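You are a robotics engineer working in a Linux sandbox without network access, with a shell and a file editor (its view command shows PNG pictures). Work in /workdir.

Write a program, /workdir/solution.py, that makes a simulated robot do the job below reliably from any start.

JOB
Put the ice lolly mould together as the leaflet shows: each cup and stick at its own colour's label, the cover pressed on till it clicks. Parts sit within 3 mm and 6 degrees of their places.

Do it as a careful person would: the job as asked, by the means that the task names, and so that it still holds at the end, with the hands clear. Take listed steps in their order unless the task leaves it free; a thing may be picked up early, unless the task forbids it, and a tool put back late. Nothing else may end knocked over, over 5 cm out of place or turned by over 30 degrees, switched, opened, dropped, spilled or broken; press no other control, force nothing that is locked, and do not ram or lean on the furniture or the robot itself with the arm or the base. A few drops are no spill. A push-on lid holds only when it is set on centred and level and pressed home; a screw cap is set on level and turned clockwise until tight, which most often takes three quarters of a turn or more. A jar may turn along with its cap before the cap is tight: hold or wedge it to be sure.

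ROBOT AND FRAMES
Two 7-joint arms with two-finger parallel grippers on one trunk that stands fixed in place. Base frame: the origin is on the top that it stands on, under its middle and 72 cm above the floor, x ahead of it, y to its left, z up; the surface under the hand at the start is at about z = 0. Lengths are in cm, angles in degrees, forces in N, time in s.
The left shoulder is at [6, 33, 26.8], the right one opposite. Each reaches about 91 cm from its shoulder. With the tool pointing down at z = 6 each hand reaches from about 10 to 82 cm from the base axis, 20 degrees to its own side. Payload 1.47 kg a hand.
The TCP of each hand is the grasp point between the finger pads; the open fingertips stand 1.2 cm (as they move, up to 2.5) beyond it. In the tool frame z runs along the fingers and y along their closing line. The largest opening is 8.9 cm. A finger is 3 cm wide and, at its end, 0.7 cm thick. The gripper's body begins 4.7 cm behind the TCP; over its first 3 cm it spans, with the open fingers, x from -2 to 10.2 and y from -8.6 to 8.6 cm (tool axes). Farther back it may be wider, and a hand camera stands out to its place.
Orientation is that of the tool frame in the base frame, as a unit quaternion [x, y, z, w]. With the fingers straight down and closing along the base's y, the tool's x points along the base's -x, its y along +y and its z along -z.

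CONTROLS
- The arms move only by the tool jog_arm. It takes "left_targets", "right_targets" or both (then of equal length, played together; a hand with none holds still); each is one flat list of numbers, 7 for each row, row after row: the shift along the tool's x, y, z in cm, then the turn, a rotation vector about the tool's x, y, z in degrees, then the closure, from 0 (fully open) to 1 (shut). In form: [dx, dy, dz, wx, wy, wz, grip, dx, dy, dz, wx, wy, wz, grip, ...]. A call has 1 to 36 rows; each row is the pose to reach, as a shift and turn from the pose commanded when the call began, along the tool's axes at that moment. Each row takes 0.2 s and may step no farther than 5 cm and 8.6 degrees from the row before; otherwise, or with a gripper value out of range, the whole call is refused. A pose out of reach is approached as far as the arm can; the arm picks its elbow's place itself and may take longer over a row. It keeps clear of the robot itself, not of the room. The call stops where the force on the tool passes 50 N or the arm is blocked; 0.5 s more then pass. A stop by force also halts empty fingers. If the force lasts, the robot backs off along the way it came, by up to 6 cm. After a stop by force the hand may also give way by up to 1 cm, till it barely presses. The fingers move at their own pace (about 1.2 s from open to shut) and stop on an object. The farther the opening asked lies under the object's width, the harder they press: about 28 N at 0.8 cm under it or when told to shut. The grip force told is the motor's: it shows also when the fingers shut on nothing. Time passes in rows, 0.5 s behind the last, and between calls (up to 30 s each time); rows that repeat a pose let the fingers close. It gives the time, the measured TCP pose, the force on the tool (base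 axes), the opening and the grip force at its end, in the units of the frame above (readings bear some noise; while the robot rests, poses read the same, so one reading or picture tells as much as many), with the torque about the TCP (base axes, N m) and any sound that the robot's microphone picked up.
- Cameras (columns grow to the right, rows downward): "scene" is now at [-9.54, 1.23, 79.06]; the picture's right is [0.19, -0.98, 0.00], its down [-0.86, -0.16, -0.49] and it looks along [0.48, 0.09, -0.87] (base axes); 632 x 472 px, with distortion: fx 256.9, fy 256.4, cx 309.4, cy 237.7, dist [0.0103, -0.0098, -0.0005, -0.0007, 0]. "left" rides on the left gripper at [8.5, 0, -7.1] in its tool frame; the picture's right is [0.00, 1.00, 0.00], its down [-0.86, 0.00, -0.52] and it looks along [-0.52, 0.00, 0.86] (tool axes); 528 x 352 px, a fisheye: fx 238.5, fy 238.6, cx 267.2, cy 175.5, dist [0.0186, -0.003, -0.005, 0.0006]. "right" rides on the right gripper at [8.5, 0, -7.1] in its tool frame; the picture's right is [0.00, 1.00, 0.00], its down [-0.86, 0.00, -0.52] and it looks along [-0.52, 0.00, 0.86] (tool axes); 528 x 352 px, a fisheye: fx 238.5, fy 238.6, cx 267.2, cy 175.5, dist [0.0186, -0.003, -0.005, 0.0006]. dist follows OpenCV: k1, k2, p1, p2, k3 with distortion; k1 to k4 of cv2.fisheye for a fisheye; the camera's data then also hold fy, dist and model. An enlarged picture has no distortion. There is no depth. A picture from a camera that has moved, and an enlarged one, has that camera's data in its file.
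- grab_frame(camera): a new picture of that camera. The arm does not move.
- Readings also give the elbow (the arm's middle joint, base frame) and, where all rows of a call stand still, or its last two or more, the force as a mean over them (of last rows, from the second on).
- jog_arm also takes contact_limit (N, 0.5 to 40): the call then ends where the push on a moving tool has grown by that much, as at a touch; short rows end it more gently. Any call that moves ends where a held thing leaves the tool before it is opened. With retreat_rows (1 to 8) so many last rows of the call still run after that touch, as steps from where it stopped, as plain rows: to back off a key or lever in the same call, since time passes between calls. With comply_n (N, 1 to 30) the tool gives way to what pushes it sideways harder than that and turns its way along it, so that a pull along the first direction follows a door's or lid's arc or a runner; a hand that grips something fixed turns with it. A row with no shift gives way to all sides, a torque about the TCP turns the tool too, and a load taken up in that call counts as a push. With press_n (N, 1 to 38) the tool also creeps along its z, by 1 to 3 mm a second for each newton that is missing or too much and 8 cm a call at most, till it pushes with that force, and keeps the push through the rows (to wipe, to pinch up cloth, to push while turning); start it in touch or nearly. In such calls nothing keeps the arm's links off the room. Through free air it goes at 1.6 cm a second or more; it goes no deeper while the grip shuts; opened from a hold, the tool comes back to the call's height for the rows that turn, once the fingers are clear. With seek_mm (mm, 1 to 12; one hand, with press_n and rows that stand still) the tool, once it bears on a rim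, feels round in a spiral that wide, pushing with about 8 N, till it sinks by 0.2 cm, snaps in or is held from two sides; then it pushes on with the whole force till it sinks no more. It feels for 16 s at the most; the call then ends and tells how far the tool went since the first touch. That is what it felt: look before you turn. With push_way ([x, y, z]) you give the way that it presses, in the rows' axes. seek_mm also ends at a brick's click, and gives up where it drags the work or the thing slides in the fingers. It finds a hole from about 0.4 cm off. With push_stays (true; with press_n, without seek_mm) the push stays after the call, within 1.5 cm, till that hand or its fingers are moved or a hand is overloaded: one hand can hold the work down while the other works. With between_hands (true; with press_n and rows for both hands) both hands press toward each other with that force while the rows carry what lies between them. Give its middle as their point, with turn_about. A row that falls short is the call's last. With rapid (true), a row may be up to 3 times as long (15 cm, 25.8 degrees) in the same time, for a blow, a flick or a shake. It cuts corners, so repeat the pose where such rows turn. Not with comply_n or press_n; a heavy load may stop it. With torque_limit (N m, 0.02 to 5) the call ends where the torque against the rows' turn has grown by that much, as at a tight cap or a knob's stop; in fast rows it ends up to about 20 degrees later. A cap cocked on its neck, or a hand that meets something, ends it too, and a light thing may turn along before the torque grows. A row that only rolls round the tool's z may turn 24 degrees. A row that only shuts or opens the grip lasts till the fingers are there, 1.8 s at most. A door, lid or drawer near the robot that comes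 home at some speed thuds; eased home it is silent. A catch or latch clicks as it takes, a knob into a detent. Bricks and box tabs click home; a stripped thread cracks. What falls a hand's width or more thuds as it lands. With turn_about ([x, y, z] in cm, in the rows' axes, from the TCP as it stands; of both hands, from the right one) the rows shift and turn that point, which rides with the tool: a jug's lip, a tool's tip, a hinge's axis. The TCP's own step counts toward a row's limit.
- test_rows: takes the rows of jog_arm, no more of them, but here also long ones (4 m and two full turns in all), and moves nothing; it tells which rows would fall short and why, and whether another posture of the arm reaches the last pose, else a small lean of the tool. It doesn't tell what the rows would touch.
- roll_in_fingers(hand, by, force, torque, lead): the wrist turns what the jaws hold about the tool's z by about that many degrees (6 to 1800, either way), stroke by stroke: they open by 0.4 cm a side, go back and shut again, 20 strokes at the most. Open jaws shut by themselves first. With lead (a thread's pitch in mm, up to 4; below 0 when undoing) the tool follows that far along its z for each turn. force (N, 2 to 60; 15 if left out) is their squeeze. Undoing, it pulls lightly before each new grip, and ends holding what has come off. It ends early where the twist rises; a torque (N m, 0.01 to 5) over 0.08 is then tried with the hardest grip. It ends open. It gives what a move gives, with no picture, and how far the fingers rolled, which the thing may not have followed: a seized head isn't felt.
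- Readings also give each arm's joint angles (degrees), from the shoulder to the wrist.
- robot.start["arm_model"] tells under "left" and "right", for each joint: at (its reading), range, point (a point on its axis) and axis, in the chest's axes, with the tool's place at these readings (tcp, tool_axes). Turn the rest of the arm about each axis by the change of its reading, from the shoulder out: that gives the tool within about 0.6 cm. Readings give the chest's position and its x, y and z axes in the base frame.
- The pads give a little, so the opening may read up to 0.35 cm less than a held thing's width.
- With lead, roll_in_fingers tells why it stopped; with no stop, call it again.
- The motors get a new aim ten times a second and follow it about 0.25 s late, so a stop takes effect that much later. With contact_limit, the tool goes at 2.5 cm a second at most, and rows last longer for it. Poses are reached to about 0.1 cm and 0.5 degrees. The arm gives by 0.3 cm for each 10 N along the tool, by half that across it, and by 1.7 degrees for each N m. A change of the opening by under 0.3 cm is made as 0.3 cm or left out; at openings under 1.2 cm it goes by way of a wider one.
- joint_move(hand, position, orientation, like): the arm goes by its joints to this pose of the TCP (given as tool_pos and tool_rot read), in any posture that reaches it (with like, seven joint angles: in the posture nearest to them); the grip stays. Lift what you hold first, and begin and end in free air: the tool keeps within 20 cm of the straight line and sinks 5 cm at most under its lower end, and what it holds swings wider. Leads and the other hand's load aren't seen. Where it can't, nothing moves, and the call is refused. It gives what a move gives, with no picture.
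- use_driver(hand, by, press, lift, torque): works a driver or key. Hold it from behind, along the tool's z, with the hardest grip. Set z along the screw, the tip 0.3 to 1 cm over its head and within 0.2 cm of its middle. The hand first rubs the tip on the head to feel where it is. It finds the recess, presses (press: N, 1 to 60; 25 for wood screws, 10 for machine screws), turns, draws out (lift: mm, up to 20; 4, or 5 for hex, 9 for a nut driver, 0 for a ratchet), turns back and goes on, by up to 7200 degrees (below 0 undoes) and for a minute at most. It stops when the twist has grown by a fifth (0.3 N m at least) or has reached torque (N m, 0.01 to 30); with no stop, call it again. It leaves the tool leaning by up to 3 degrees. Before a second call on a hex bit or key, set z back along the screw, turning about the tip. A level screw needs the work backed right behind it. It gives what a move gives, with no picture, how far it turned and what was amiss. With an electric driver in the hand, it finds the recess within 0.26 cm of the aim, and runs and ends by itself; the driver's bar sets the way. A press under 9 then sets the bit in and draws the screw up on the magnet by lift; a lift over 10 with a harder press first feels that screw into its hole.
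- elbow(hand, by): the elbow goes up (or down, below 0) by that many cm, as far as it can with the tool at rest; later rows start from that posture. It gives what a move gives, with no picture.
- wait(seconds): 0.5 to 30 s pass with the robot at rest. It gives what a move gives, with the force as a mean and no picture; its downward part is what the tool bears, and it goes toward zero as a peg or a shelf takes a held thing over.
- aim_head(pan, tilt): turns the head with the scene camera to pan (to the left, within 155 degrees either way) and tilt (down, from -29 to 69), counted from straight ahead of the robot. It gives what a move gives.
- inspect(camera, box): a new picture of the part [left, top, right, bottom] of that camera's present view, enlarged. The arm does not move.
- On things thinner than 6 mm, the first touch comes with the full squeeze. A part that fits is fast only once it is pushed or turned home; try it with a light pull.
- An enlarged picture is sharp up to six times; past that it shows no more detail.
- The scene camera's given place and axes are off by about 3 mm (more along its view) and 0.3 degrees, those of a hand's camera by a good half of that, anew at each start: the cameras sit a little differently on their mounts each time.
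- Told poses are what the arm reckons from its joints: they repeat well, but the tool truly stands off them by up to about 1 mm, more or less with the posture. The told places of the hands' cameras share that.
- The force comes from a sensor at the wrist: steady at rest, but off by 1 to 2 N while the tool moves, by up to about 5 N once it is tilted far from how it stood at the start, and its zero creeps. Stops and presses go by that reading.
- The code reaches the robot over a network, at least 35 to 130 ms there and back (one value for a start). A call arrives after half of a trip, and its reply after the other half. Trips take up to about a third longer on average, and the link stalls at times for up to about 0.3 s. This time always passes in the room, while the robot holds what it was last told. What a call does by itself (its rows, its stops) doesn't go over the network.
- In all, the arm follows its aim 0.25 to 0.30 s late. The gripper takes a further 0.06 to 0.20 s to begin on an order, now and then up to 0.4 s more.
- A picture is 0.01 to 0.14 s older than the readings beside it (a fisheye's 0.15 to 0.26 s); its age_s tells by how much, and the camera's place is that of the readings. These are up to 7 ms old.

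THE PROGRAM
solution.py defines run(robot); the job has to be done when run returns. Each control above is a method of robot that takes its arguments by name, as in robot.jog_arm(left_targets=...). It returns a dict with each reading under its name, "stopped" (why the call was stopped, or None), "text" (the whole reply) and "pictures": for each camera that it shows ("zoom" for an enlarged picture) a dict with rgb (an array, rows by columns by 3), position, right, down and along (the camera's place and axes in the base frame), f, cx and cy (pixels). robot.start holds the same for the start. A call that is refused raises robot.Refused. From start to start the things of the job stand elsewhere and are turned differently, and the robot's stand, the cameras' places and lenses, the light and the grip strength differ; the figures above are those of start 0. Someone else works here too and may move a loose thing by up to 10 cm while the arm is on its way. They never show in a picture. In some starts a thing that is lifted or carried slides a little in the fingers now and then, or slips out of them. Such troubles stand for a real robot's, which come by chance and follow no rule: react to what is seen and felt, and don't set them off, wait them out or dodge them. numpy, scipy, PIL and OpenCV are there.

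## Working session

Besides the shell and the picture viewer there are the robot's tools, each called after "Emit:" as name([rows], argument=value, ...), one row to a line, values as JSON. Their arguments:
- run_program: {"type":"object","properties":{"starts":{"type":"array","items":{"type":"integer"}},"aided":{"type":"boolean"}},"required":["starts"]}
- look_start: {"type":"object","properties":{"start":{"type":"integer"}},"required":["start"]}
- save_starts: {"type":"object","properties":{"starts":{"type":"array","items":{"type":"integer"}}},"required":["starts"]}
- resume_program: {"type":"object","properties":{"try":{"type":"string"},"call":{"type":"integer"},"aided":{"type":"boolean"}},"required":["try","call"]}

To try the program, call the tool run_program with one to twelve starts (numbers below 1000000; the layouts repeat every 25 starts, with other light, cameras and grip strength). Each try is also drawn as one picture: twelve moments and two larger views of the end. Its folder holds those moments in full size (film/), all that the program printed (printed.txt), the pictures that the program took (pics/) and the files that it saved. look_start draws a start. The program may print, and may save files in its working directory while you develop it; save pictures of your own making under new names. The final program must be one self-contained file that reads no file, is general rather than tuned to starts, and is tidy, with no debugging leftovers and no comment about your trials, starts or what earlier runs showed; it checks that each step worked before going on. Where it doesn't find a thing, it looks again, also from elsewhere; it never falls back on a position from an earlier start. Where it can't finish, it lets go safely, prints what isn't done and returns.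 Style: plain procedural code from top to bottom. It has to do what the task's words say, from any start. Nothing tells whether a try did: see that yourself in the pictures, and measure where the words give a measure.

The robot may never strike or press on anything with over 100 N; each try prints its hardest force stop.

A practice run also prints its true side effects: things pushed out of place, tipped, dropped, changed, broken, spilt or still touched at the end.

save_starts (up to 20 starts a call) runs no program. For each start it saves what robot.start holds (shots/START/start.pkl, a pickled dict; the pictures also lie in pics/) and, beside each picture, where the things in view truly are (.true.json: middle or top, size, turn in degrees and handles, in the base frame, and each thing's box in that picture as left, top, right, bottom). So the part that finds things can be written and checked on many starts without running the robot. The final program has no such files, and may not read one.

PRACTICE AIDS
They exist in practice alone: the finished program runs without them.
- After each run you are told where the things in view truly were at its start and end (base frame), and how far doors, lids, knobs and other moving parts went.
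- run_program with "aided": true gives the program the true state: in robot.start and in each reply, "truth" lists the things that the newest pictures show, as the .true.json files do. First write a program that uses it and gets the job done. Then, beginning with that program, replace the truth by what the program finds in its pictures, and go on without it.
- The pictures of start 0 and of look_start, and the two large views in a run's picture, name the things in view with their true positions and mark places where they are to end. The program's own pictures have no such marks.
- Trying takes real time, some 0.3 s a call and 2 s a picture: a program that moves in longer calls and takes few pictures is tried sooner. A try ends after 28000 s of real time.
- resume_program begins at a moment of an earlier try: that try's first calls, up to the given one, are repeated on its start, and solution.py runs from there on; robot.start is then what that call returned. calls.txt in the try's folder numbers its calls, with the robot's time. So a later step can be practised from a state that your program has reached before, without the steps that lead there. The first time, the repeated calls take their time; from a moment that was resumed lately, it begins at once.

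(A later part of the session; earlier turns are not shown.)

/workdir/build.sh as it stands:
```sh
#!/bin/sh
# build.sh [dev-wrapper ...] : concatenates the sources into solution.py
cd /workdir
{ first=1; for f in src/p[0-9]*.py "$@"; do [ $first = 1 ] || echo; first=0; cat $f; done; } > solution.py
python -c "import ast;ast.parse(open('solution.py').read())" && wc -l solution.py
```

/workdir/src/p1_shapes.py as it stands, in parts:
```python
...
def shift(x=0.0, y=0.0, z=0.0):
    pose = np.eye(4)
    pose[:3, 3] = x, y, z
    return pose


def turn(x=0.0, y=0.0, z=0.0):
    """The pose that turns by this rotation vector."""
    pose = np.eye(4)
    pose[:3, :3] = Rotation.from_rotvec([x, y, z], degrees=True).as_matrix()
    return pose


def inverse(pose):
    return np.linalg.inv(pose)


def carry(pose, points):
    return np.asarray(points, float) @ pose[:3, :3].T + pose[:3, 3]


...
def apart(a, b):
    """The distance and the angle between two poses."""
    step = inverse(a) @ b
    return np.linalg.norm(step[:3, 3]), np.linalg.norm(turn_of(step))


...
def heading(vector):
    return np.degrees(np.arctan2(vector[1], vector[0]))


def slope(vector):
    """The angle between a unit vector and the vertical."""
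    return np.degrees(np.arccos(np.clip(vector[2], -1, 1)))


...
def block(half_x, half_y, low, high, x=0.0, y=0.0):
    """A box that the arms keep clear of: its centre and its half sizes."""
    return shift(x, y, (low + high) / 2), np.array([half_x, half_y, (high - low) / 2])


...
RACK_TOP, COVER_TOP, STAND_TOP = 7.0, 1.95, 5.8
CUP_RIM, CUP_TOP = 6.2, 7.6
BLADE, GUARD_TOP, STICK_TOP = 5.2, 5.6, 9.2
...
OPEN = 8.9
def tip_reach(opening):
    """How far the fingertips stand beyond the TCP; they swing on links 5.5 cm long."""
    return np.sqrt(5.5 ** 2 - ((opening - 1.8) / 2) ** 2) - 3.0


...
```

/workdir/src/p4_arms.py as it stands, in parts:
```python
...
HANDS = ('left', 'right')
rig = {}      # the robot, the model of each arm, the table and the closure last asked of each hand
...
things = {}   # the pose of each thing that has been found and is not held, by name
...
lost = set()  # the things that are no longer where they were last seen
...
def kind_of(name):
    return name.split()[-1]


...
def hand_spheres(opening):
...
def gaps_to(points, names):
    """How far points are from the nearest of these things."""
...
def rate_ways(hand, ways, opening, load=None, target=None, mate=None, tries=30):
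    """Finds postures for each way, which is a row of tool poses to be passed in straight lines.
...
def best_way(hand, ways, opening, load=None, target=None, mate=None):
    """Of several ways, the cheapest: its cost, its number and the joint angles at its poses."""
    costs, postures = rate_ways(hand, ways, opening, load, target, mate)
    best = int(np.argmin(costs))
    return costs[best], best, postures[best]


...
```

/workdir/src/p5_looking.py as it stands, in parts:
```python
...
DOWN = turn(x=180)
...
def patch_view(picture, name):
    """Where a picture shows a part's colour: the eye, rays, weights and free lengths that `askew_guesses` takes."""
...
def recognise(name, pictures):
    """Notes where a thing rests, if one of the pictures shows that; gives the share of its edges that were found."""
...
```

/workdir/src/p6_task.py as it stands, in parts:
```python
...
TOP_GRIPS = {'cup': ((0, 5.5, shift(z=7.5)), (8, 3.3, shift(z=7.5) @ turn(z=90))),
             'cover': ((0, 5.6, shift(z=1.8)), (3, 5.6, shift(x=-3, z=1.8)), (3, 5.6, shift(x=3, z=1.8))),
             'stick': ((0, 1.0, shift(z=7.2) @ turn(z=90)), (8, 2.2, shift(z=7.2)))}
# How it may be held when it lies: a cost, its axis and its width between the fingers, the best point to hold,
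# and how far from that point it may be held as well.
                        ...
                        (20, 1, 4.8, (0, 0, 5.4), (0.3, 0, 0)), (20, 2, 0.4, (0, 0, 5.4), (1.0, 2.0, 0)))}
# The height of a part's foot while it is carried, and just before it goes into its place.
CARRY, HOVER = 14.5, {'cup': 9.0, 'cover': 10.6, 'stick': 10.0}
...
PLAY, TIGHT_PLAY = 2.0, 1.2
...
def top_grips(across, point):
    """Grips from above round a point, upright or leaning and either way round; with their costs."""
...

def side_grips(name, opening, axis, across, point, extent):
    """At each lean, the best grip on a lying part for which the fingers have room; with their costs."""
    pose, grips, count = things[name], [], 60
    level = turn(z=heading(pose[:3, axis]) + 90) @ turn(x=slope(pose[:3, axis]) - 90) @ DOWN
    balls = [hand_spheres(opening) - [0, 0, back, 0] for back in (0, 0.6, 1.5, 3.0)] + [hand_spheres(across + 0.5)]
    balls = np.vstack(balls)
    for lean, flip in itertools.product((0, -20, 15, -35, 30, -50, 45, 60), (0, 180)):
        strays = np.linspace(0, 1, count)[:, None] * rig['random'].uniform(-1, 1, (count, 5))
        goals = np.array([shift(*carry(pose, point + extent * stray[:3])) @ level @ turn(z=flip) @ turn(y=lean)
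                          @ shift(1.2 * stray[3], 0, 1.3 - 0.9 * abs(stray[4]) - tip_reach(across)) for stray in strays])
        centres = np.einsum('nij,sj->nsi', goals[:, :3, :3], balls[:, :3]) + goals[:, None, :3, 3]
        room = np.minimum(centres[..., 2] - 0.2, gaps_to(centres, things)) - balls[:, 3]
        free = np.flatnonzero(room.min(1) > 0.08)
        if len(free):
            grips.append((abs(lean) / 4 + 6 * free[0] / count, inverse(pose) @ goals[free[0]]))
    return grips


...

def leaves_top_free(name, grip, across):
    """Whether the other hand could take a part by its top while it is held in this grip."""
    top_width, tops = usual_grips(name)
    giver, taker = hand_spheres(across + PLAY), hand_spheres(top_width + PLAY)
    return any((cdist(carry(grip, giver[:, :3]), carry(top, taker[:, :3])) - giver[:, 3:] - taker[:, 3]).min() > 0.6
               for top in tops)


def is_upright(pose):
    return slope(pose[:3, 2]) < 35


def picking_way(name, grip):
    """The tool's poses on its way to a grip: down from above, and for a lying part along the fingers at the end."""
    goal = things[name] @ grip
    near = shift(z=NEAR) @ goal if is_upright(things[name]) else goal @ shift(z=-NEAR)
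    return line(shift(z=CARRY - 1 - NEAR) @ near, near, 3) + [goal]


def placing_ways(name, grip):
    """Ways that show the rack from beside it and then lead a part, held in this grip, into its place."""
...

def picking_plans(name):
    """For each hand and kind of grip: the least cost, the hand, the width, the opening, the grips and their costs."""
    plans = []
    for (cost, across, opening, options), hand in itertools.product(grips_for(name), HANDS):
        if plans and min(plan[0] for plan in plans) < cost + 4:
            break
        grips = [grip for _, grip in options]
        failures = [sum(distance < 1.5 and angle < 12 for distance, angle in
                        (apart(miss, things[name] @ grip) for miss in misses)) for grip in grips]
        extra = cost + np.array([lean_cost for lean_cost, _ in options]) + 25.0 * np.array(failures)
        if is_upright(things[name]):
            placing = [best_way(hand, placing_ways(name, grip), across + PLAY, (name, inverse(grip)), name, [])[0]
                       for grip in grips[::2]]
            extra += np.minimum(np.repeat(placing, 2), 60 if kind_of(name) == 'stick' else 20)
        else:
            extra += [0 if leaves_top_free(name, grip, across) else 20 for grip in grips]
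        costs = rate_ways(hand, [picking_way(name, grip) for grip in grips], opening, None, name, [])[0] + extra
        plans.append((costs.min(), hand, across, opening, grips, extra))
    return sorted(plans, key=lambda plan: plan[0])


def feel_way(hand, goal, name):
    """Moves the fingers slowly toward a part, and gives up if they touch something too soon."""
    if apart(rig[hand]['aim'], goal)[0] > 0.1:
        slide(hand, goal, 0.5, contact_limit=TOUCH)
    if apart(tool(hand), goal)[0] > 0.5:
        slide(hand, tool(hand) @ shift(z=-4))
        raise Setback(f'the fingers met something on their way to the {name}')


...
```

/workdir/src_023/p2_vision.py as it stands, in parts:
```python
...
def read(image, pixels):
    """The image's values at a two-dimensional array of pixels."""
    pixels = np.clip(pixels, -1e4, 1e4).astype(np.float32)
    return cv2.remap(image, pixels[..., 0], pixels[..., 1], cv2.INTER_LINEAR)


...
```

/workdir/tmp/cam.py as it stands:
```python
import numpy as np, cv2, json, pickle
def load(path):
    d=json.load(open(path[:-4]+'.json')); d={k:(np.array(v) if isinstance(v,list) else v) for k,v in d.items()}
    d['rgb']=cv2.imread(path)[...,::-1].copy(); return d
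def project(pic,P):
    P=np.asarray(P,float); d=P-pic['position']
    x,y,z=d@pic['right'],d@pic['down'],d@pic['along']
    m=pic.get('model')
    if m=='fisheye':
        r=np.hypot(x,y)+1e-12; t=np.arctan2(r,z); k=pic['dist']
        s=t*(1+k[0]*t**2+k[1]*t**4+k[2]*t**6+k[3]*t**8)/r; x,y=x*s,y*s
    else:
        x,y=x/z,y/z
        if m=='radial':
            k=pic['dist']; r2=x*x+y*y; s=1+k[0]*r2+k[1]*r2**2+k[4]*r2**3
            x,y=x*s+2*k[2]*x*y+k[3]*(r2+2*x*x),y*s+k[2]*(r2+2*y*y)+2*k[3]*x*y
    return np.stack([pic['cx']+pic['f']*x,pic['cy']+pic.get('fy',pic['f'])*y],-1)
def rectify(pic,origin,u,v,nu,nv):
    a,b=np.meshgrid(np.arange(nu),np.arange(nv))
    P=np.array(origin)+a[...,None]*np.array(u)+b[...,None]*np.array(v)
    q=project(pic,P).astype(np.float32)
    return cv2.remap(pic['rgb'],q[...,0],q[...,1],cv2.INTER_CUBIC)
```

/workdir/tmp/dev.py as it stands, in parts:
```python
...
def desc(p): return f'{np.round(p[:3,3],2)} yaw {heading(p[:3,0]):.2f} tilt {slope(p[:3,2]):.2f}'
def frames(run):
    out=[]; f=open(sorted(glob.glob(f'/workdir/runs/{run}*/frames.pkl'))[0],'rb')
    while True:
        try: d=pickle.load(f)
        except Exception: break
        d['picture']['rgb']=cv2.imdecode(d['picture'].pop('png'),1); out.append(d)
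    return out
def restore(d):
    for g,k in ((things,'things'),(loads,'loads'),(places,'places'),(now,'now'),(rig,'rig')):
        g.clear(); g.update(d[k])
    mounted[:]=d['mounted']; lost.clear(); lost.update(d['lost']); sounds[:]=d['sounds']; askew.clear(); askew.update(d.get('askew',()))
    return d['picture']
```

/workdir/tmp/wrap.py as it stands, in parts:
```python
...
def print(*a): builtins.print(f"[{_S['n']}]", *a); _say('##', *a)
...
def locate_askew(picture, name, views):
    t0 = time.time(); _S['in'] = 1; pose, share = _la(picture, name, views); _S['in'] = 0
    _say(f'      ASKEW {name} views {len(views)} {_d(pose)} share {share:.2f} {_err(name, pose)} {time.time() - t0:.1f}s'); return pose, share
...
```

View /workdir/tmp/a.png

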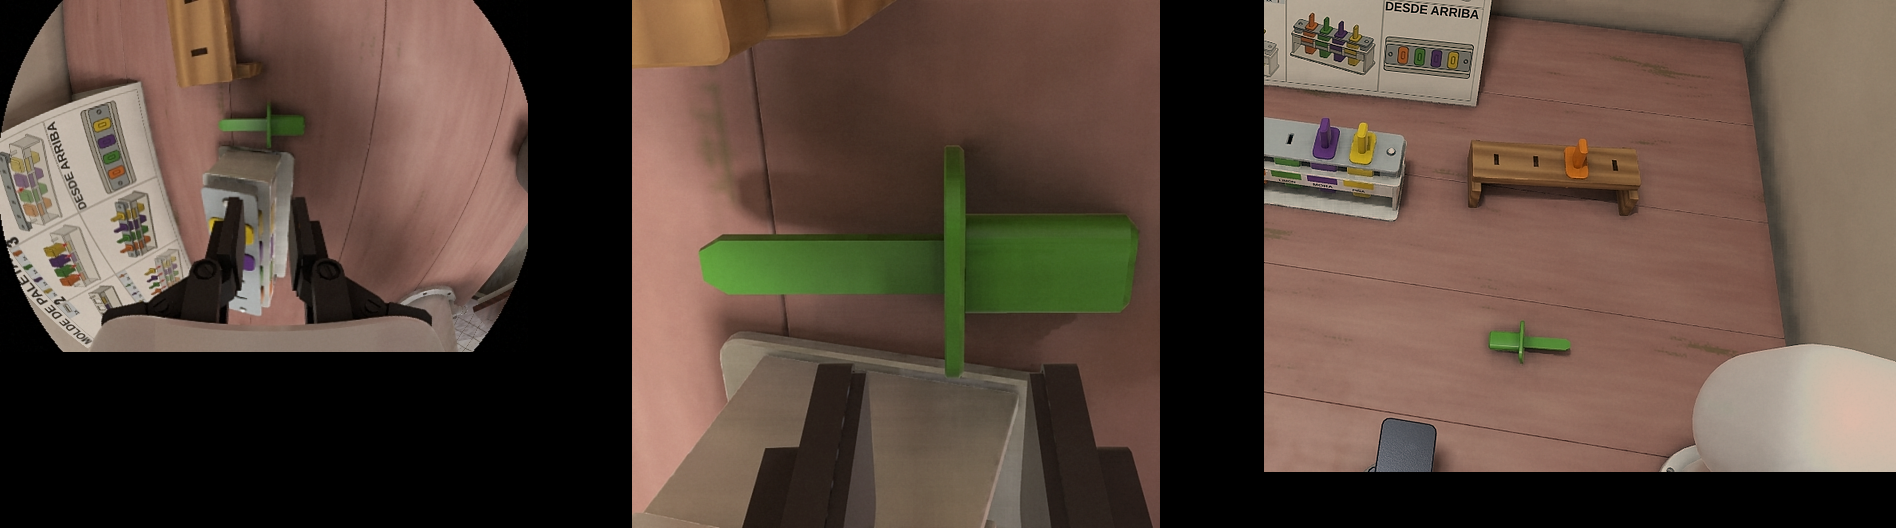

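```bash
cd /workdir && export OMP_NUM_THREADS=1 && cat > tmp/e.py <<'EOF'
s=open('/workdir/src/p6_task.py').read()
a=s.index('# How it may be held when it lies'); b=s.index("# The height of a part's foot")
s=s[:a]+'''# How it may be held when it lies: a cost, its axes along which the fingers may close, and the block between them.
SIDE_GRIPS = {'cup': ((0, (0, 1), block(1.22, 2.22, 0.2, 4.6)), (8, (0, 1), block(1.65, 2.75, CUP_RIM, CUP_TOP)),
                      (20, (2,), block(1.0, 2.0, 0, CUP_TOP))),
              'cover': ((0, (1,), block(3, 2.8, 1.45, COVER_TOP, x=6)), (0, (1,), block(3, 2.8, 1.45, COVER_TOP, x=-6)),
                        (20, (2,), block(8, 2.8, 1.45, COVER_TOP))),
              'stick': ((0, (0, 1), block(0.15, 0.65, 0.3, 4.7)), (8, (0, 1), block(0.5, 1.1, 6.0, STICK_TOP)),
                        (16, (2,), block(1.4, 2.2, BLADE, GUARD_TOP)), (20, (1,), block(0.7, 2.4, BLADE, GUARD_TOP)))}
'''+s[b:]
a=s.index('def side_grips'); b=s.index('def leaves_top_free')
s=s[:a]+'''def side_grips(name, opening, axis, centre, half):
    """At each lean, the best grip on a block of a lying part for which the fingers have room; with their costs."""
    pose, across, grips = things[name] @ centre, 2 * half[axis], []
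    level = shift(*pose[:3, 3]) @ turn(z=heading(pose[:3, axis]) + 90) @ turn(x=slope(pose[:3, axis]) - 90) @ DOWN
    filling = carry(pose, list(itertools.product(*np.linspace(-half, half, 7).T)))
    nearby = [part for part in things if part == 'leaflet' or apart(things[part], pose)[0] < 30]
    balls = np.vstack([hand_spheres(across + 0.5)] + [hand_spheres(opening) - [0, 0, back, 0] for back in (0, 0.6, 2, 4)])
    aside, depth = np.mgrid[-2.4:2.5:0.6, 1.3:-2.1:-0.25].reshape(2, -1)
    shifts = np.column_stack([aside, 0 * aside, depth - tip_reach(across)])
    for lean, flip in itertools.product((0, -20, 15, -35, 30, -50, 45, 60), (0, 180)):
        frame = level @ turn(z=flip) @ turn(y=lean)
        x, _, z = carry(inverse(frame), filling).T
        covered = ((np.abs(x - aside[:, None]) < 1.1) & (z < depth[:, None] - 0.65)).any(1)
        centres = carry(frame, shifts[:, None] + balls[:, :3])
        room = (np.minimum(centres[..., 2] - 0.2, gaps_to(centres, nearby)) - balls[:, 3]).min(1)
        costs = np.where(covered & (room > 0.08), abs(lean) / 4 + 2 * np.abs(aside) + 2 * (1.3 - depth), np.inf)
        if np.isfinite(costs.min()):
            grips.append((costs.min(), inverse(things[name]) @ frame @ shift(*shifts[costs.argmin()])))
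    return grips


def grips_for(name):
    """Yields the ways to pick a part up as it now rests, as (cost, width, opening, grips with their own costs)."""
    pose, kind = things[name], kind_of(name)
    for surcharge, play in ((0, PLAY), (20, TIGHT_PLAY)):
        for cost, across, point in TOP_GRIPS[kind] if is_upright(pose) else ():
            yield cost + surcharge, across, across + play, top_grips(across, point)
        for cost, axes, (centre, half) in () if is_upright(pose) else SIDE_GRIPS[kind]:
            for axis in axes:
                opening = min(2 * half[axis] + play, OPEN)
                grips = abs(pose[2, axis]) < 0.8 and side_grips(name, opening, axis, centre, half)
                if grips:
                    yield cost + surcharge + 10 * abs(pose[2, axis]), 2 * half[axis], opening, grips


'''+s[b:]
a=s.index('def picking_plans'); b=s.index('def feel_way')
s=s[:a]+'''def picking_plan(hand, name, cost, across, opening, options):
    """The least cost of these grips for a hand; then the hand, the width, the opening, the grips and their costs."""
    grips, extra = [grip for _, grip in options], cost + np.array([own for own, _ in options], float)
    for miss in misses:
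        extra += [25 * np.less(apart(miss, things[name] @ grip), (1.5, 12)).all() for grip in grips]
    if is_upright(things[name]):
        placing = [best_way(hand, placing_ways(name, grip), across + PLAY, (name, inverse(grip)), name, [])[0]
                   for grip in grips[::2]]
        extra += np.minimum(np.repeat(placing, 2), 60 if kind_of(name) == 'stick' else 20)
    else:
        extra += [0 if leaves_top_free(name, grip, across) else 20 for grip in grips]
    costs = rate_ways(hand, [picking_way(name, grip) for grip in grips], opening, None, name, [])[0] + extra
    return costs.min(), hand, across, opening, grips, extra


def picking_plans(name):
    """The plans to pick a part up, the best first; kinds of grip that cannot beat it are left out."""
    plans = []
    for option in grips_for(name):
        if plans and plans[0][0] < option[0] + 4:
            break
        plans = sorted(plans + [picking_plan(hand, name, *option) for hand in HANDS], key=lambda plan: plan[0])
    return plans


'''+s[b:]
open('/workdir/src/p6_task.py','w').write(s)
EOF
python tmp/e.py; cat > tmp/t.py <<'EOF'
exec(open('/workdir/tmp/dev.py').read())
for run,name in (('023_start158','green stick'),('017_start28','yellow cup'),('017_start29','green cup'),('017_start35','orange cup'),('017_start37','purple stick'),('017_start39','orange stick'),('017_start43','green stick')):
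    F=frames(run); d=F[-1] if run[:3]=='017' else next(d for d in F if 'purple stick' in d['mounted']); restore(d); rig['setbacks']=0
    t0=time.time(); opts=list(grips_for(name)); t1=time.time(); P=picking_plans(name)
    print(run,name,[(round(c),float(a),round(float(o),1),len(g)) for c,a,o,g in opts],'%.1f %.1f'%(t1-t0,time.time()-t1)); print('   ',[(round(float(p[0]),1),p[1],float(p[2]),round(float(p[3]),1)) for p in P if np.isfinite(p[0])][:4])
EOF
python tmp/t.py
```

```text
023_start158 green stick [(0, 1.3, 3.3, 1), (8, 2.2, 4.2, 2), (18, 0.39999999999999947, 2.4, 8), (20, 1.3, 2.5, 3), (28, 2.2, 3.4, 2), (38, 0.39999999999999947, 1.6, 8)] 7.7 7.6
    [(39.1, 'left', 2.2, 4.2), (39.1, 'left', 1.3, 2.5), (40.0, 'right', 1.3, 2.5), (42.6, 'right', 2.2, 4.2)]
017_start28 yellow cup [(21, 7.6, 8.9, 4), (41, 7.6, 8.8, 4)] 3.8 4.0
    [(32.4, 'right', 7.6, 8.9), (35.3, 'left', 7.6, 8.9)]
017_start29 green cup [(0, 4.44, 6.4, 1), (8, 5.5, 7.5, 8), (20, 4.44, 5.6, 1), (28, 5.5, 6.7, 8)] 3.3 4.0
    [(38.7, 'right', 5.5, 7.5), (41.4, 'left', 5.5, 7.5), (47.7, 'right', 4.44, 6.4), (59.0, 'right', 5.5, 6.7)]
017_start35 orange cup [(0, 2.44, 4.4, 1), (8, 3.3, 5.3, 5), (20, 2.44, 3.6, 2), (28, 3.3, 4.5, 5)] 3.7 2.8
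    [(12.8, 'left', 2.44, 4.4), (15.9, 'right', 2.44, 4.4), (25.5, 'left', 3.3, 5.3), (28.4, 'right', 3.3, 5.3)]
017_start37 purple stick [(0, 1.3, 3.3, 14), (8, 2.2, 4.2, 8), (18, 0.39999999999999947, 2.4, 14), (20, 4.8, 6.8, 14), (20, 1.3, 2.5, 14), (28, 2.2, 3.4, 8), (38, 0.39999999999999947, 1.6, 14), (40, 4.8, 6.0, 14)] 2.2 1.3
    [(18.1, 'right', 1.3, 3.3), (43.0, 'left', 2.2, 4.2), (53.2, 'right', 2.2, 4.2)]
017_start39 orange stick [] 7.8 8.0
    []
017_start43 green stick [(9, 2.2, 4.2, 7), (24, 0.39999999999999947, 2.4, 3), (21, 4.8, 6.8, 5), (29, 2.2, 3.4, 7), (44, 0.39999999999999947, 1.6, 3), (41, 4.8, 6.0, 5)] 9.7 9.8
    [(36.5, 'left', 2.2, 4.2), (39.1, 'right', 2.2, 4.2), (45.1, 'left', 4.8, 6.8), (47.5, 'right', 4.8, 6.8)]
```

```bash
cd /workdir && export OMP_NUM_THREADS=1 && (timeout 560 python tmp/fake.py 8 0 1 > tmp/f0.txt 2>&1 & timeout 560 python tmp/fake.py 13 19 21 > tmp/f1.txt 2>&1; wait); cat tmp/f0.txt tmp/f1.txt | sed 's/\[\[[^]]*\]\]/*/g' | cut -c1-170; cat > tmp/t.py <<'EOF'
exec(open('/workdir/tmp/dev.py').read())
F=frames('017_start43'); name='green stick'; views=[]
for d in F[-12:]:
    p=restore(d)
    if d['camera']!='scene':
        v=patch_view(p,name)
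        if v: views.append(v); last=p
t0=time.time(); pose,sh=locate_askew(last,name,views[-3:]); print(len(views),desc(pose),sh,desc(d['truth'][name]),time.time()-t0)
lost.add(name); print(recognise(name,[last]))
EOF
python tmp/t.py; ./build.sh tmp/wrap.py tmp/drop2.py
```

```text
Trying again: the green stick has to be gripped anew to pass it on.
8 yC:l0 pC:l0 gC:l0 oC:l0 cover:r0 yS:l0 pS:l0 gS:l0/2.2 gS:l0/1.3 gS:r19* oS:l0 151 35
0 yC:l0 pC:l0 gC:l0 oC:l0 cover:l0 yS:l0 pS:l20 gS:l0/1.3 gS:r10* oS:l0 129 24
1 yC:l0 pC:l0 gC:l0 oC:l0 cover:l0 yS:l0 pS:r0/1.3 pS:l13* gS:l0 oS:l0 130 21
Trying again: the yellow cup has to be gripped anew to reach its place.
   slide not ok left * [ 35.4 -28.8  23.2]
13 yC:l20/3.3 yC:l0 pC:r0 gC:r0 oC:l0 cover:l0 yS:l0 pS:r0/1.3 pS:l15* gS:l0 oS:r0 150 27
19 yC:l0 pC:l0 gC:l0 oC:l0 cover:l0 yS:r0 pS:r0/1.3 pS:l2* gS:l0 oS:l0/1.3 oS:r3* 138 24
21 yC:l0 pC:l0 gC:l0 oC:l0 cover:l0 yS:l0 pS:r0/1.3 pS:l37* gS:l0 oS:l0 127 21
6 [ 48.95 -11.04  -0.18] yaw 9.67 tilt 41.97 0.9433962264150944 [49.1  -9.83  0.13] yaw 7.00 tilt 41.00 0.5911529064178467
0.5833333333333334
1743 solution.py
```

Emit:
run_program(starts=[208,213,219,202,200,206], aided=true)

```text
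start 208: the program ran to its end; ended at 1033 s after 597 calls; force stops 0; side effects: none; picture: runs/024_start208/film.png
truly, at the start (base frame, cm): ice lolly rack middle [39.5, 17.0, 4.7], turned -90.0 degrees; orange lolly cup middle [27.2, 44.8, 3.8], turned 24.0 degrees; orange lolly stick middle [43.8, -16.7, 5.2], turned -84.0 degrees; green lolly cup middle [49.0, 28.9, 3.8], turned 141.0 degrees; green lolly stick middle [38.4, 1.4, 1.6], turned 0.0 degrees; purple lolly cup middle [37.9, 37.6, 3.8], turned -105.0 degrees; purple lolly stick middle [44.3, -21.7, 5.2], turned -84.0 degrees; yellow lolly cup middle [35.9, 47.7, 3.8], turned 79.0 degrees; yellow lolly stick middle [43.3, -11.8, 5.2], turned -84.0 degrees; lolly mould cover middle [21.5, 24.2, 1.0], turned 85.0 degrees; wooden drying stand middle [43.5, -14.2, 2.9], turned -84.0 degrees; leaflet middle [64.3, 17.7, 13.3], turned -88.0 degrees
truly, at the end (base frame, cm): ice lolly rack middle [39.4, 17.1, 4.7], turned -89.0 degrees; orange lolly cup middle [39.2, 23.9, 4.6], turned -89.0 degrees; orange lolly stick middle [39.2, 23.9, 8.4], turned 92.0 degrees; green lolly cup middle [39.3, 19.4, 4.6], turned 91.0 degrees; green lolly stick middle [39.4, 19.4, 8.4], turned -89.0 degrees; purple lolly cup middle [39.4, 14.8, 4.6], turned -89.0 degrees; purple lolly stick middle [39.4, 14.7, 8.4], turned -89.0 degrees; yellow lolly cup middle [39.5, 10.1, 4.6], turned 91.0 degrees; yellow lolly stick middle [39.5, 10.1, 8.4], turned 91.0 degrees; lolly mould cover middle [39.4, 17.1, 8.0], turned 91.0 degrees
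[23] Trying again: TEST DROP of the yellow cup at u=0.2.
[85] Trying again: TEST DROP of the purple cup at u=0.8.
[147] Trying again: TEST DROP of the green cup at u=0.0.
[216] Trying again: joint_move was refused: it found no way there; nothing moved.
[231] Trying again: TEST DROP of the orange cup at u=0.3.
[300] Trying again: TEST DROP of the cover at u=0.0.
[351] Trying again: TEST DROP of the yellow stick at u=0.0.
[388] Trying again: TEST DROP of the purple stick at u=0.0.
[419] Trying again: the green stick or a thing near it has been moved.
[437] Trying again: the green stick has to be gripped anew to pass it on.
[479] Trying again: TEST DROP of the green stick at u=0.4.
[544] Trying again: TEST DROP of the orange stick at u=0.5.
[597] mounted 9 pictures 123 real 1338 sim 1032.5

start 213: the program ran to its end; ended at 872 s after 431 calls; force stops 0; side effects: none; picture: runs/024_start213/film.png
truly, at the start (base frame, cm): ice lolly rack middle [40.1, -3.5, 4.7], turned -99.0 degrees; orange lolly cup middle [44.2, 34.8, 3.8], turned 49.0 degrees; orange lolly stick middle [32.4, -32.8, 5.2], turned -127.0 degrees; green lolly cup middle [37.6, 17.9, 3.8], turned -8.0 degrees; green lolly stick middle [38.4, -24.8, 5.2], turned -127.0 degrees; purple lolly cup middle [23.3, 19.9, 3.8], turned 143.0 degrees; purple lolly stick middle [32.9, -46.9, 1.6], turned -89.0 degrees; yellow lolly cup middle [62.0, 28.8, 3.8], turned 164.0 degrees; yellow lolly stick middle [35.4, -28.8, 5.2], turned -127.0 degrees; lolly mould cover middle [27.3, 2.8, 1.0], turned -87.0 degrees; leaflet middle [58.8, 2.2, 13.3], turned -92.0 degrees; wooden drying stand middle [33.9, -30.8, 2.9], turned -127.0 degrees
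truly, at the end (base frame, cm): ice lolly rack middle [40.3, -3.7, 4.7], turned -100.0 degrees; orange lolly cup middle [41.6, 3.2, 4.6], turned 79.0 degrees; orange lolly stick middle [32.4, -32.8, 5.2], turned -127.0 degrees; green lolly cup middle [40.7, -1.3, 4.6], turned 80.0 degrees; green lolly stick middle [38.4, -24.8, 5.2], turned -127.0 degrees; purple lolly cup middle [39.9, -6.0, 4.6], turned 80.0 degrees; purple lolly stick middle [32.9, -46.9, 1.6], turned -89.0 degrees; yellow lolly cup middle [39.1, -10.4, 4.6], turned 80.0 degrees; yellow lolly stick middle [35.4, -28.8, 5.2], turned -127.0 degrees; lolly mould cover middle [29.7, 2.7, 1.0], turned -91.0 degrees
[20] Trying again: TEST DROP of the yellow cup at u=0.4.
[63] Trying again: TEST DROP of the purple cup at u=0.5.
[115] Trying again: the green cup has slipped out of the fingers.
[149] Trying again: TEST DROP of the green cup at u=0.8.
[170] Trying again: the green cup has slipped out of the fingers.
[229] Trying again: TEST DROP of the orange cup at u=0.5.
[283] Trying again: TEST DROP of the cover at u=0.0.
[293] Trying again: the cover is not where it was.
[303] Trying again: the cover is not where it was.
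[312] Trying again: the cover is not where it was.
[321] Trying again: the cover is not where it was.
[330] Trying again: the cover is not where it was.
[339] Trying again: the cover is not where it was.
[349] Trying again: the cover is not where it was.
[359] Trying again: the cover is not where it was.
[368] Trying again: the cover or a thing near it has been moved.
[371] Trying again: the cover is not where it was.
[381] Trying again: the cover is not where it was.
[392] Trying again: the cover is not where it was.
[402] Trying again: the cover is not where it was.
[413] Trying again: the cover is not where it was.
[427] Giving up: the cover has been moved. Not in place: cover, yellow stick, purple stick, green stick, orange stick
[431] mounted 4 pictures 124 real 1187 sim 872.4

start 219: the program ran to its end; ended at 1762 s after 1000 calls; force stops 0; side effects: none; picture: runs/024_start219/film.png
truly, at the start (base frame, cm): ice lolly rack middle [39.2, -4.5, 4.7], turned 87.0 degrees; orange lolly cup middle [37.2, 25.6, 3.8], turned -107.0 degrees; orange lolly stick middle [31.7, -32.1, 1.6], turned 173.0 degrees; green lolly cup middle [44.8, 14.1, 3.8], turned 108.0 degrees; green lolly stick middle [41.9, -24.2, 5.2], turned -70.0 degrees; purple lolly cup middle [20.7, 11.1, 3.8], turned 92.0 degrees; purple lolly stick middle [45.5, -52.6, 1.6], turned -5.0 degrees; yellow lolly cup middle [30.6, 36.6, 3.8], turned -121.0 degrees; yellow lolly stick middle [43.6, -28.9, 5.2], turned -70.0 degrees; lolly mould cover middle [17.5, -9.2, 1.0], turned 78.0 degrees; wooden drying stand middle [44.4, -31.3, 2.9], turned -70.0 degrees; leaflet middle [64.5, -1.3, 13.3], turned -90.0 degrees
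truly, at the end (base frame, cm): ice lolly rack middle [40.4, -4.7, 4.7], turned 84.0 degrees; orange lolly cup middle [39.6, -11.5, 4.6], turned 84.0 degrees; orange lolly stick middle [31.7, -32.1, 1.6], turned 173.0 degrees; green lolly cup middle [40.1, -7.1, 4.6], turned -96.0 degrees; green lolly stick middle [41.9, -24.2, 5.2], turned -70.0 degrees; purple lolly cup middle [40.6, -2.5, 4.6], turned 83.0 degrees; purple lolly stick middle [45.5, -52.6, 1.6], turned -5.0 degrees; yellow lolly cup middle [41.3, 2.1, 4.6], turned -96.0 degrees; yellow lolly stick middle [43.6, -28.9, 5.2], turned -70.0 degrees; lolly mould cover middle [34.2, -5.4, 6.0], turned 131.0 degrees
[23] Trying again: the yellow cup has slipped out of the fingers.
[54] Trying again: TEST DROP of the yellow cup at u=0.0.
[112] Trying again: TEST DROP of the purple cup at u=0.6.
[149] Trying again: TEST DROP of the green cup at u=0.0.
[200] Trying again: the orange cup has slipped out of the fingers.
[229] Trying again: TEST DROP of the orange cup at u=0.0.
[249] Trying again: the fingers closed to 5.11 cm on the orange cup.
[260] Trying again: the orange cup has slipped out of the fingers.
[320] Trying again: TEST DROP of the cover at u=0.9.
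[383] Trying again: the rack has been moved.
[453] Trying again: the cover does not sit in its place.
[502] Trying again: the cover or a thing near it has been moved.
[502] Trying again: neither hand can get at the cover.
[553] Trying again: the cover is not where it was.
[620] Trying again: the cover does not sit in its place.
[623] Trying again: the cover is not where it was.
[672] Trying again: the cover is not where it was.
[705] Trying again: the cover is not where it was.
[755] Trying again: neither hand can get at the cover.
[811] Trying again: the cover is not where it was.
[865] Trying again: the cover is nowhere to be seen.
[893] Trying again: the cover is not where it was.
[947] Trying again: the cover is nowhere to be seen.
[998] Giving up: neither hand can get at the cover. Not in place: cover, yellow stick, purple stick, green stick, orange stick
[1000] mounted 4 pictures 271 real 1967 sim 1762.0

start 202: the program ran to its end; ended at 954 s after 488 calls; force stops 0; side effects: none; picture: runs/024_start202/film.png
truly, at the start (base frame, cm): ice lolly rack middle [44.8, 11.4, 4.7], turned -85.0 degrees; orange lolly cup middle [16.3, 24.8, 3.8], turned -80.0 degrees; orange lolly stick middle [44.8, -23.2, 5.2], turned -104.0 degrees; green lolly cup middle [38.4, 28.6, 3.8], turned 98.0 degrees; green lolly stick middle [33.6, -9.3, 1.6], turned 100.0 degrees; purple lolly cup middle [24.3, 25.4, 3.8], turned 32.0 degrees; purple lolly stick middle [43.6, -28.1, 5.2], turned -104.0 degrees; yellow lolly cup middle [54.6, 34.5, 3.8], turned -114.0 degrees; yellow lolly stick middle [46.1, -18.4, 5.2], turned -104.0 degrees; lolly mould cover middle [19.8, 6.7, 1.0], turned -64.0 degrees; wooden drying stand middle [45.5, -20.8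, 2.9], turned -104.0 degrees; leaflet middle [64.4, 5.5, 13.3], turned -90.0 degrees
truly, at the end (base frame, cm): ice lolly rack middle [44.7, 11.4, 4.7], turned -85.0 degrees; orange lolly cup middle [44.1, 18.4, 4.6], turned 95.0 degrees; orange lolly stick middle [44.8, -23.2, 5.2], turned -104.0 degrees; green lolly cup middle [44.5, 13.8, 4.6], turned -85.0 degrees; green lolly stick middle [36.5, -11.7, 1.6], turned 19.0 degrees; purple lolly cup middle [44.9, 9.2, 4.6], turned -85.0 degrees; purple lolly stick middle [43.6, -28.1, 5.2], turned -104.0 degrees; yellow lolly cup middle [45.3, 4.5, 4.6], turned -85.0 degrees; yellow lolly stick middle [46.1, -18.4, 5.2], turned -104.0 degrees; lolly mould cover middle [21.3, 7.7, 1.0], turned -56.0 degrees
[21] Trying again: TEST DROP of the yellow cup at u=0.2.
[80] Trying again: TEST DROP of the purple cup at u=0.0.
[133] Trying again: TEST DROP of the green cup at u=0.6.
[173] Trying again: TEST DROP of the orange cup at u=0.0.
[209] Trying again: the right arm was stopped on its way: None.
[210] Trying again: the orange cup has slipped out of the fingers.
[223] Trying again: the orange cup is not where it was.
[237] Trying again: the orange cup has been moved.
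[244] Trying again: the orange cup has been moved.
[256] Trying again: the orange cup has been moved.
[268] Trying again: the orange cup has been moved.
[272] Trying again: the orange cup or a thing near it has been moved.
[275] Trying again: the orange cup or a thing near it has been moved.
[285] Trying again: the orange cup has been moved.
[334] Trying again: TEST DROP of the cover at u=0.0.
[343] Trying again: the cover is not where it was.
[353] Trying again: the cover is not where it was.
[364] Trying again: the cover is not where it was.
[374] Trying again: the cover is not where it was.
[384] Trying again: the cover is not where it was.
[394] Trying again: the cover is not where it was.
[405] Trying again: the cover is not where it was.
[420] Trying again: the cover has been moved.
[424] Trying again: the cover is not where it was.
[434] Trying again: the cover is not where it was.
[444] Trying again: the cover is not where it was.
[457] Trying again: the cover has been moved.
[465] Trying again: the cover is not where it was.
[476] Trying again: the cover is not where it was.
[486] Giving up: the cover is not where it was. Not in place: cover, yellow stick, purple stick, green stick, orange stick
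[488] mounted 4 pictures 133 real 1252 sim 954.4

start 200: the program ran to its end; ended at 199 s after 86 calls; force stops 0; side effects: none; picture: runs/024_start200/film.png
truly, at the start (base frame, cm): ice lolly rack middle [39.6, 9.4, 4.7], turned -15.0 degrees; orange lolly cup middle [30.8, 51.3, 3.8], turned 3.0 degrees; orange lolly stick middle [49.6, -16.6, 5.2], turned -85.0 degrees; green lolly cup middle [35.7, 40.4, 3.8], turned 168.0 degrees; green lolly stick middle [26.2, -8.1, 1.6], turned 28.0 degrees; purple lolly cup middle [26.6, 35.5, 3.8], turned 107.0 degrees; purple lolly stick middle [50.0, -21.6, 5.2], turned -85.0 degrees; yellow lolly cup middle [48.7, 35.9, 3.8], turned 180.0 degrees; yellow lolly stick middle [49.2, -11.6, 5.2], turned -85.0 degrees; lolly mould cover middle [16.4, 15.6, 1.0], turned 89.0 degrees; wooden drying stand middle [49.4, -14.1, 2.9], turned -85.0 degrees; leaflet middle [64.3, 22.3, 13.3], turned -89.0 degrees
truly, at the end (base frame, cm): ice lolly rack middle [39.7, 9.4, 4.7], turned -15.0 degrees; orange lolly cup middle [30.8, 51.3, 3.8], turned 3.0 degrees; orange lolly stick middle [49.6, -16.6, 5.2], turned -85.0 degrees; green lolly cup middle [35.7, 40.4, 3.8], turned 168.0 degrees; green lolly stick middle [26.2, -8.1, 1.6], turned 28.0 degrees; purple lolly cup middle [12.3, 23.2, 2.8], turned 176.0 degrees; purple lolly stick middle [50.0, -21.6, 5.2], turned -85.0 degrees; yellow lolly cup middle [46.4, 7.7, 4.6], turned 165.0 degrees; yellow lolly stick middle [49.2, -11.6, 5.2], turned -85.0 degrees; lolly mould cover middle [16.3, 15.6, 1.0], turned 89.0 degrees
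[22] Trying again: TEST DROP of the yellow cup at u=0.5.
[60] Trying again: TEST DROP of the purple cup at u=0.5.
[69] Trying again: the right arm was stopped on its way: stopped (right hand): the arm was blocked (forearm on something outside); the commanded pose is now the measured one.
[78] Trying again: the purple cup or a thing near it has been moved.
[82] Trying again: the purple cup is not where it was.
[82] Trying again: the left arm finds no free way.
[82] Trying again: the left arm finds no free way.
[82] Trying again: the left arm finds no free way.
[82] Trying again: the left arm finds no free way.
[82] Trying again: the left arm finds no free way.
[82] Trying again: the left arm finds no free way.
[82] Trying again: the left arm finds no free way.
[82] Trying again: the left arm finds no free way.
[82] Trying again: the left arm finds no free way.
[82] Trying again: the left arm finds no free way.
[82] Trying again: the left arm finds no free way.
[82] Giving up: the left arm finds no free way. Not in place: purple cup, green cup, orange cup, cover, yellow stick, purple stick, green stick, orange stick
[86] mounted 1 pictures 22 real 314 sim 199.1

start 206: the program ran to its end; ended at 1003 s after 517 calls; force stops 0; side effects: none; picture: runs/024_start206/film.png
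truly, at the start (base frame, cm): ice lolly rack middle [28.4, -8.1, 4.7], turned -137.0 degrees; orange lolly cup middle [42.8, 30.9, 3.8], turned -103.0 degrees; orange lolly stick middle [4.3, -13.7, 5.2], turned -139.0 degrees; green lolly cup middle [42.6, 7.3, 3.8], turned 42.0 degrees; green lolly stick middle [11.9, -7.2, 5.2], turned -139.0 degrees; purple lolly cup middle [36.3, 22.5, 3.8], turned -175.0 degrees; purple lolly stick middle [0.5, -17.0, 5.2], turned -139.0 degrees; yellow lolly cup middle [47.2, 19.7, 3.8], turned 41.0 degrees; yellow lolly stick middle [8.1, -10.5, 5.2], turned -139.0 degrees; lolly mould cover middle [14.8, 20.6, 1.0], turned 38.0 degrees; leaflet middle [45.7, -15.1, 13.3], turned -136.0 degrees
truly, at the end (base frame, cm): ice lolly rack middle [28.6, -7.8, 4.7], turned -138.0 degrees; orange lolly cup middle [33.7, -3.1, 4.6], turned 42.0 degrees; orange lolly stick middle [4.3, -13.7, 5.2], turned -139.0 degrees; green lolly cup middle [30.3, -6.3, 4.6], turned 42.0 degrees; green lolly stick middle [11.9, -7.2, 5.2], turned -139.0 degrees; purple lolly cup middle [26.9, -9.3, 4.6], turned -137.0 degrees; purple lolly stick middle [0.5, -17.0, 5.2], turned -139.0 degrees; yellow lolly cup middle [23.4, -12.4, 4.6], turned 42.0 degrees; yellow lolly stick middle [8.1, -10.5, 5.2], turned -139.0 degrees; lolly mould cover middle [26.2, 7.2, 1.0], turned 9.0 degrees
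[20] Trying again: TEST DROP of the yellow cup at u=0.0.
[78] Trying again: TEST DROP of the purple cup at u=0.3.
[99] Trying again: the purple cup has slipped out of the fingers.
[160] Trying again: TEST DROP of the green cup at u=0.5.
[241] Trying again: TEST DROP of the orange cup at u=0.5.
[262] Trying again: the fingers met something on their way to the orange cup.
[267] Trying again: the orange cup or a thing near it has been moved.
[270] Trying again: the orange cup or a thing near it has been moved.
[320] Trying again: the fingers met something on their way to the cover.
[338] Trying again: the cover has to be gripped anew to pass it on.
[358] Trying again: TEST DROP of the cover at u=0.7.
[368] Trying again: the cover is not where it was.
[379] Trying again: the cover is not where it was.
[390] Trying again: the cover is not where it was.
[403] Trying again: the cover is not where it was.
[414] Trying again: the cover is not where it was.
[425] Trying again: the cover is not where it was.
[437] Trying again: the cover is not where it was.
[450] Trying again: the cover is not where it was.
[465] Trying again: the cover is not where it was.
[477] Trying again: the cover is not where it was.
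[488] Trying again: the cover is not where it was.
[500] Trying again: the cover is not where it was.
[512] Giving up: the cover is not where it was. Not in place: cover, yellow stick, purple stick, green stick, orange stick
[517] mounted 4 pictures 125 real 1327 sim 1002.6
```

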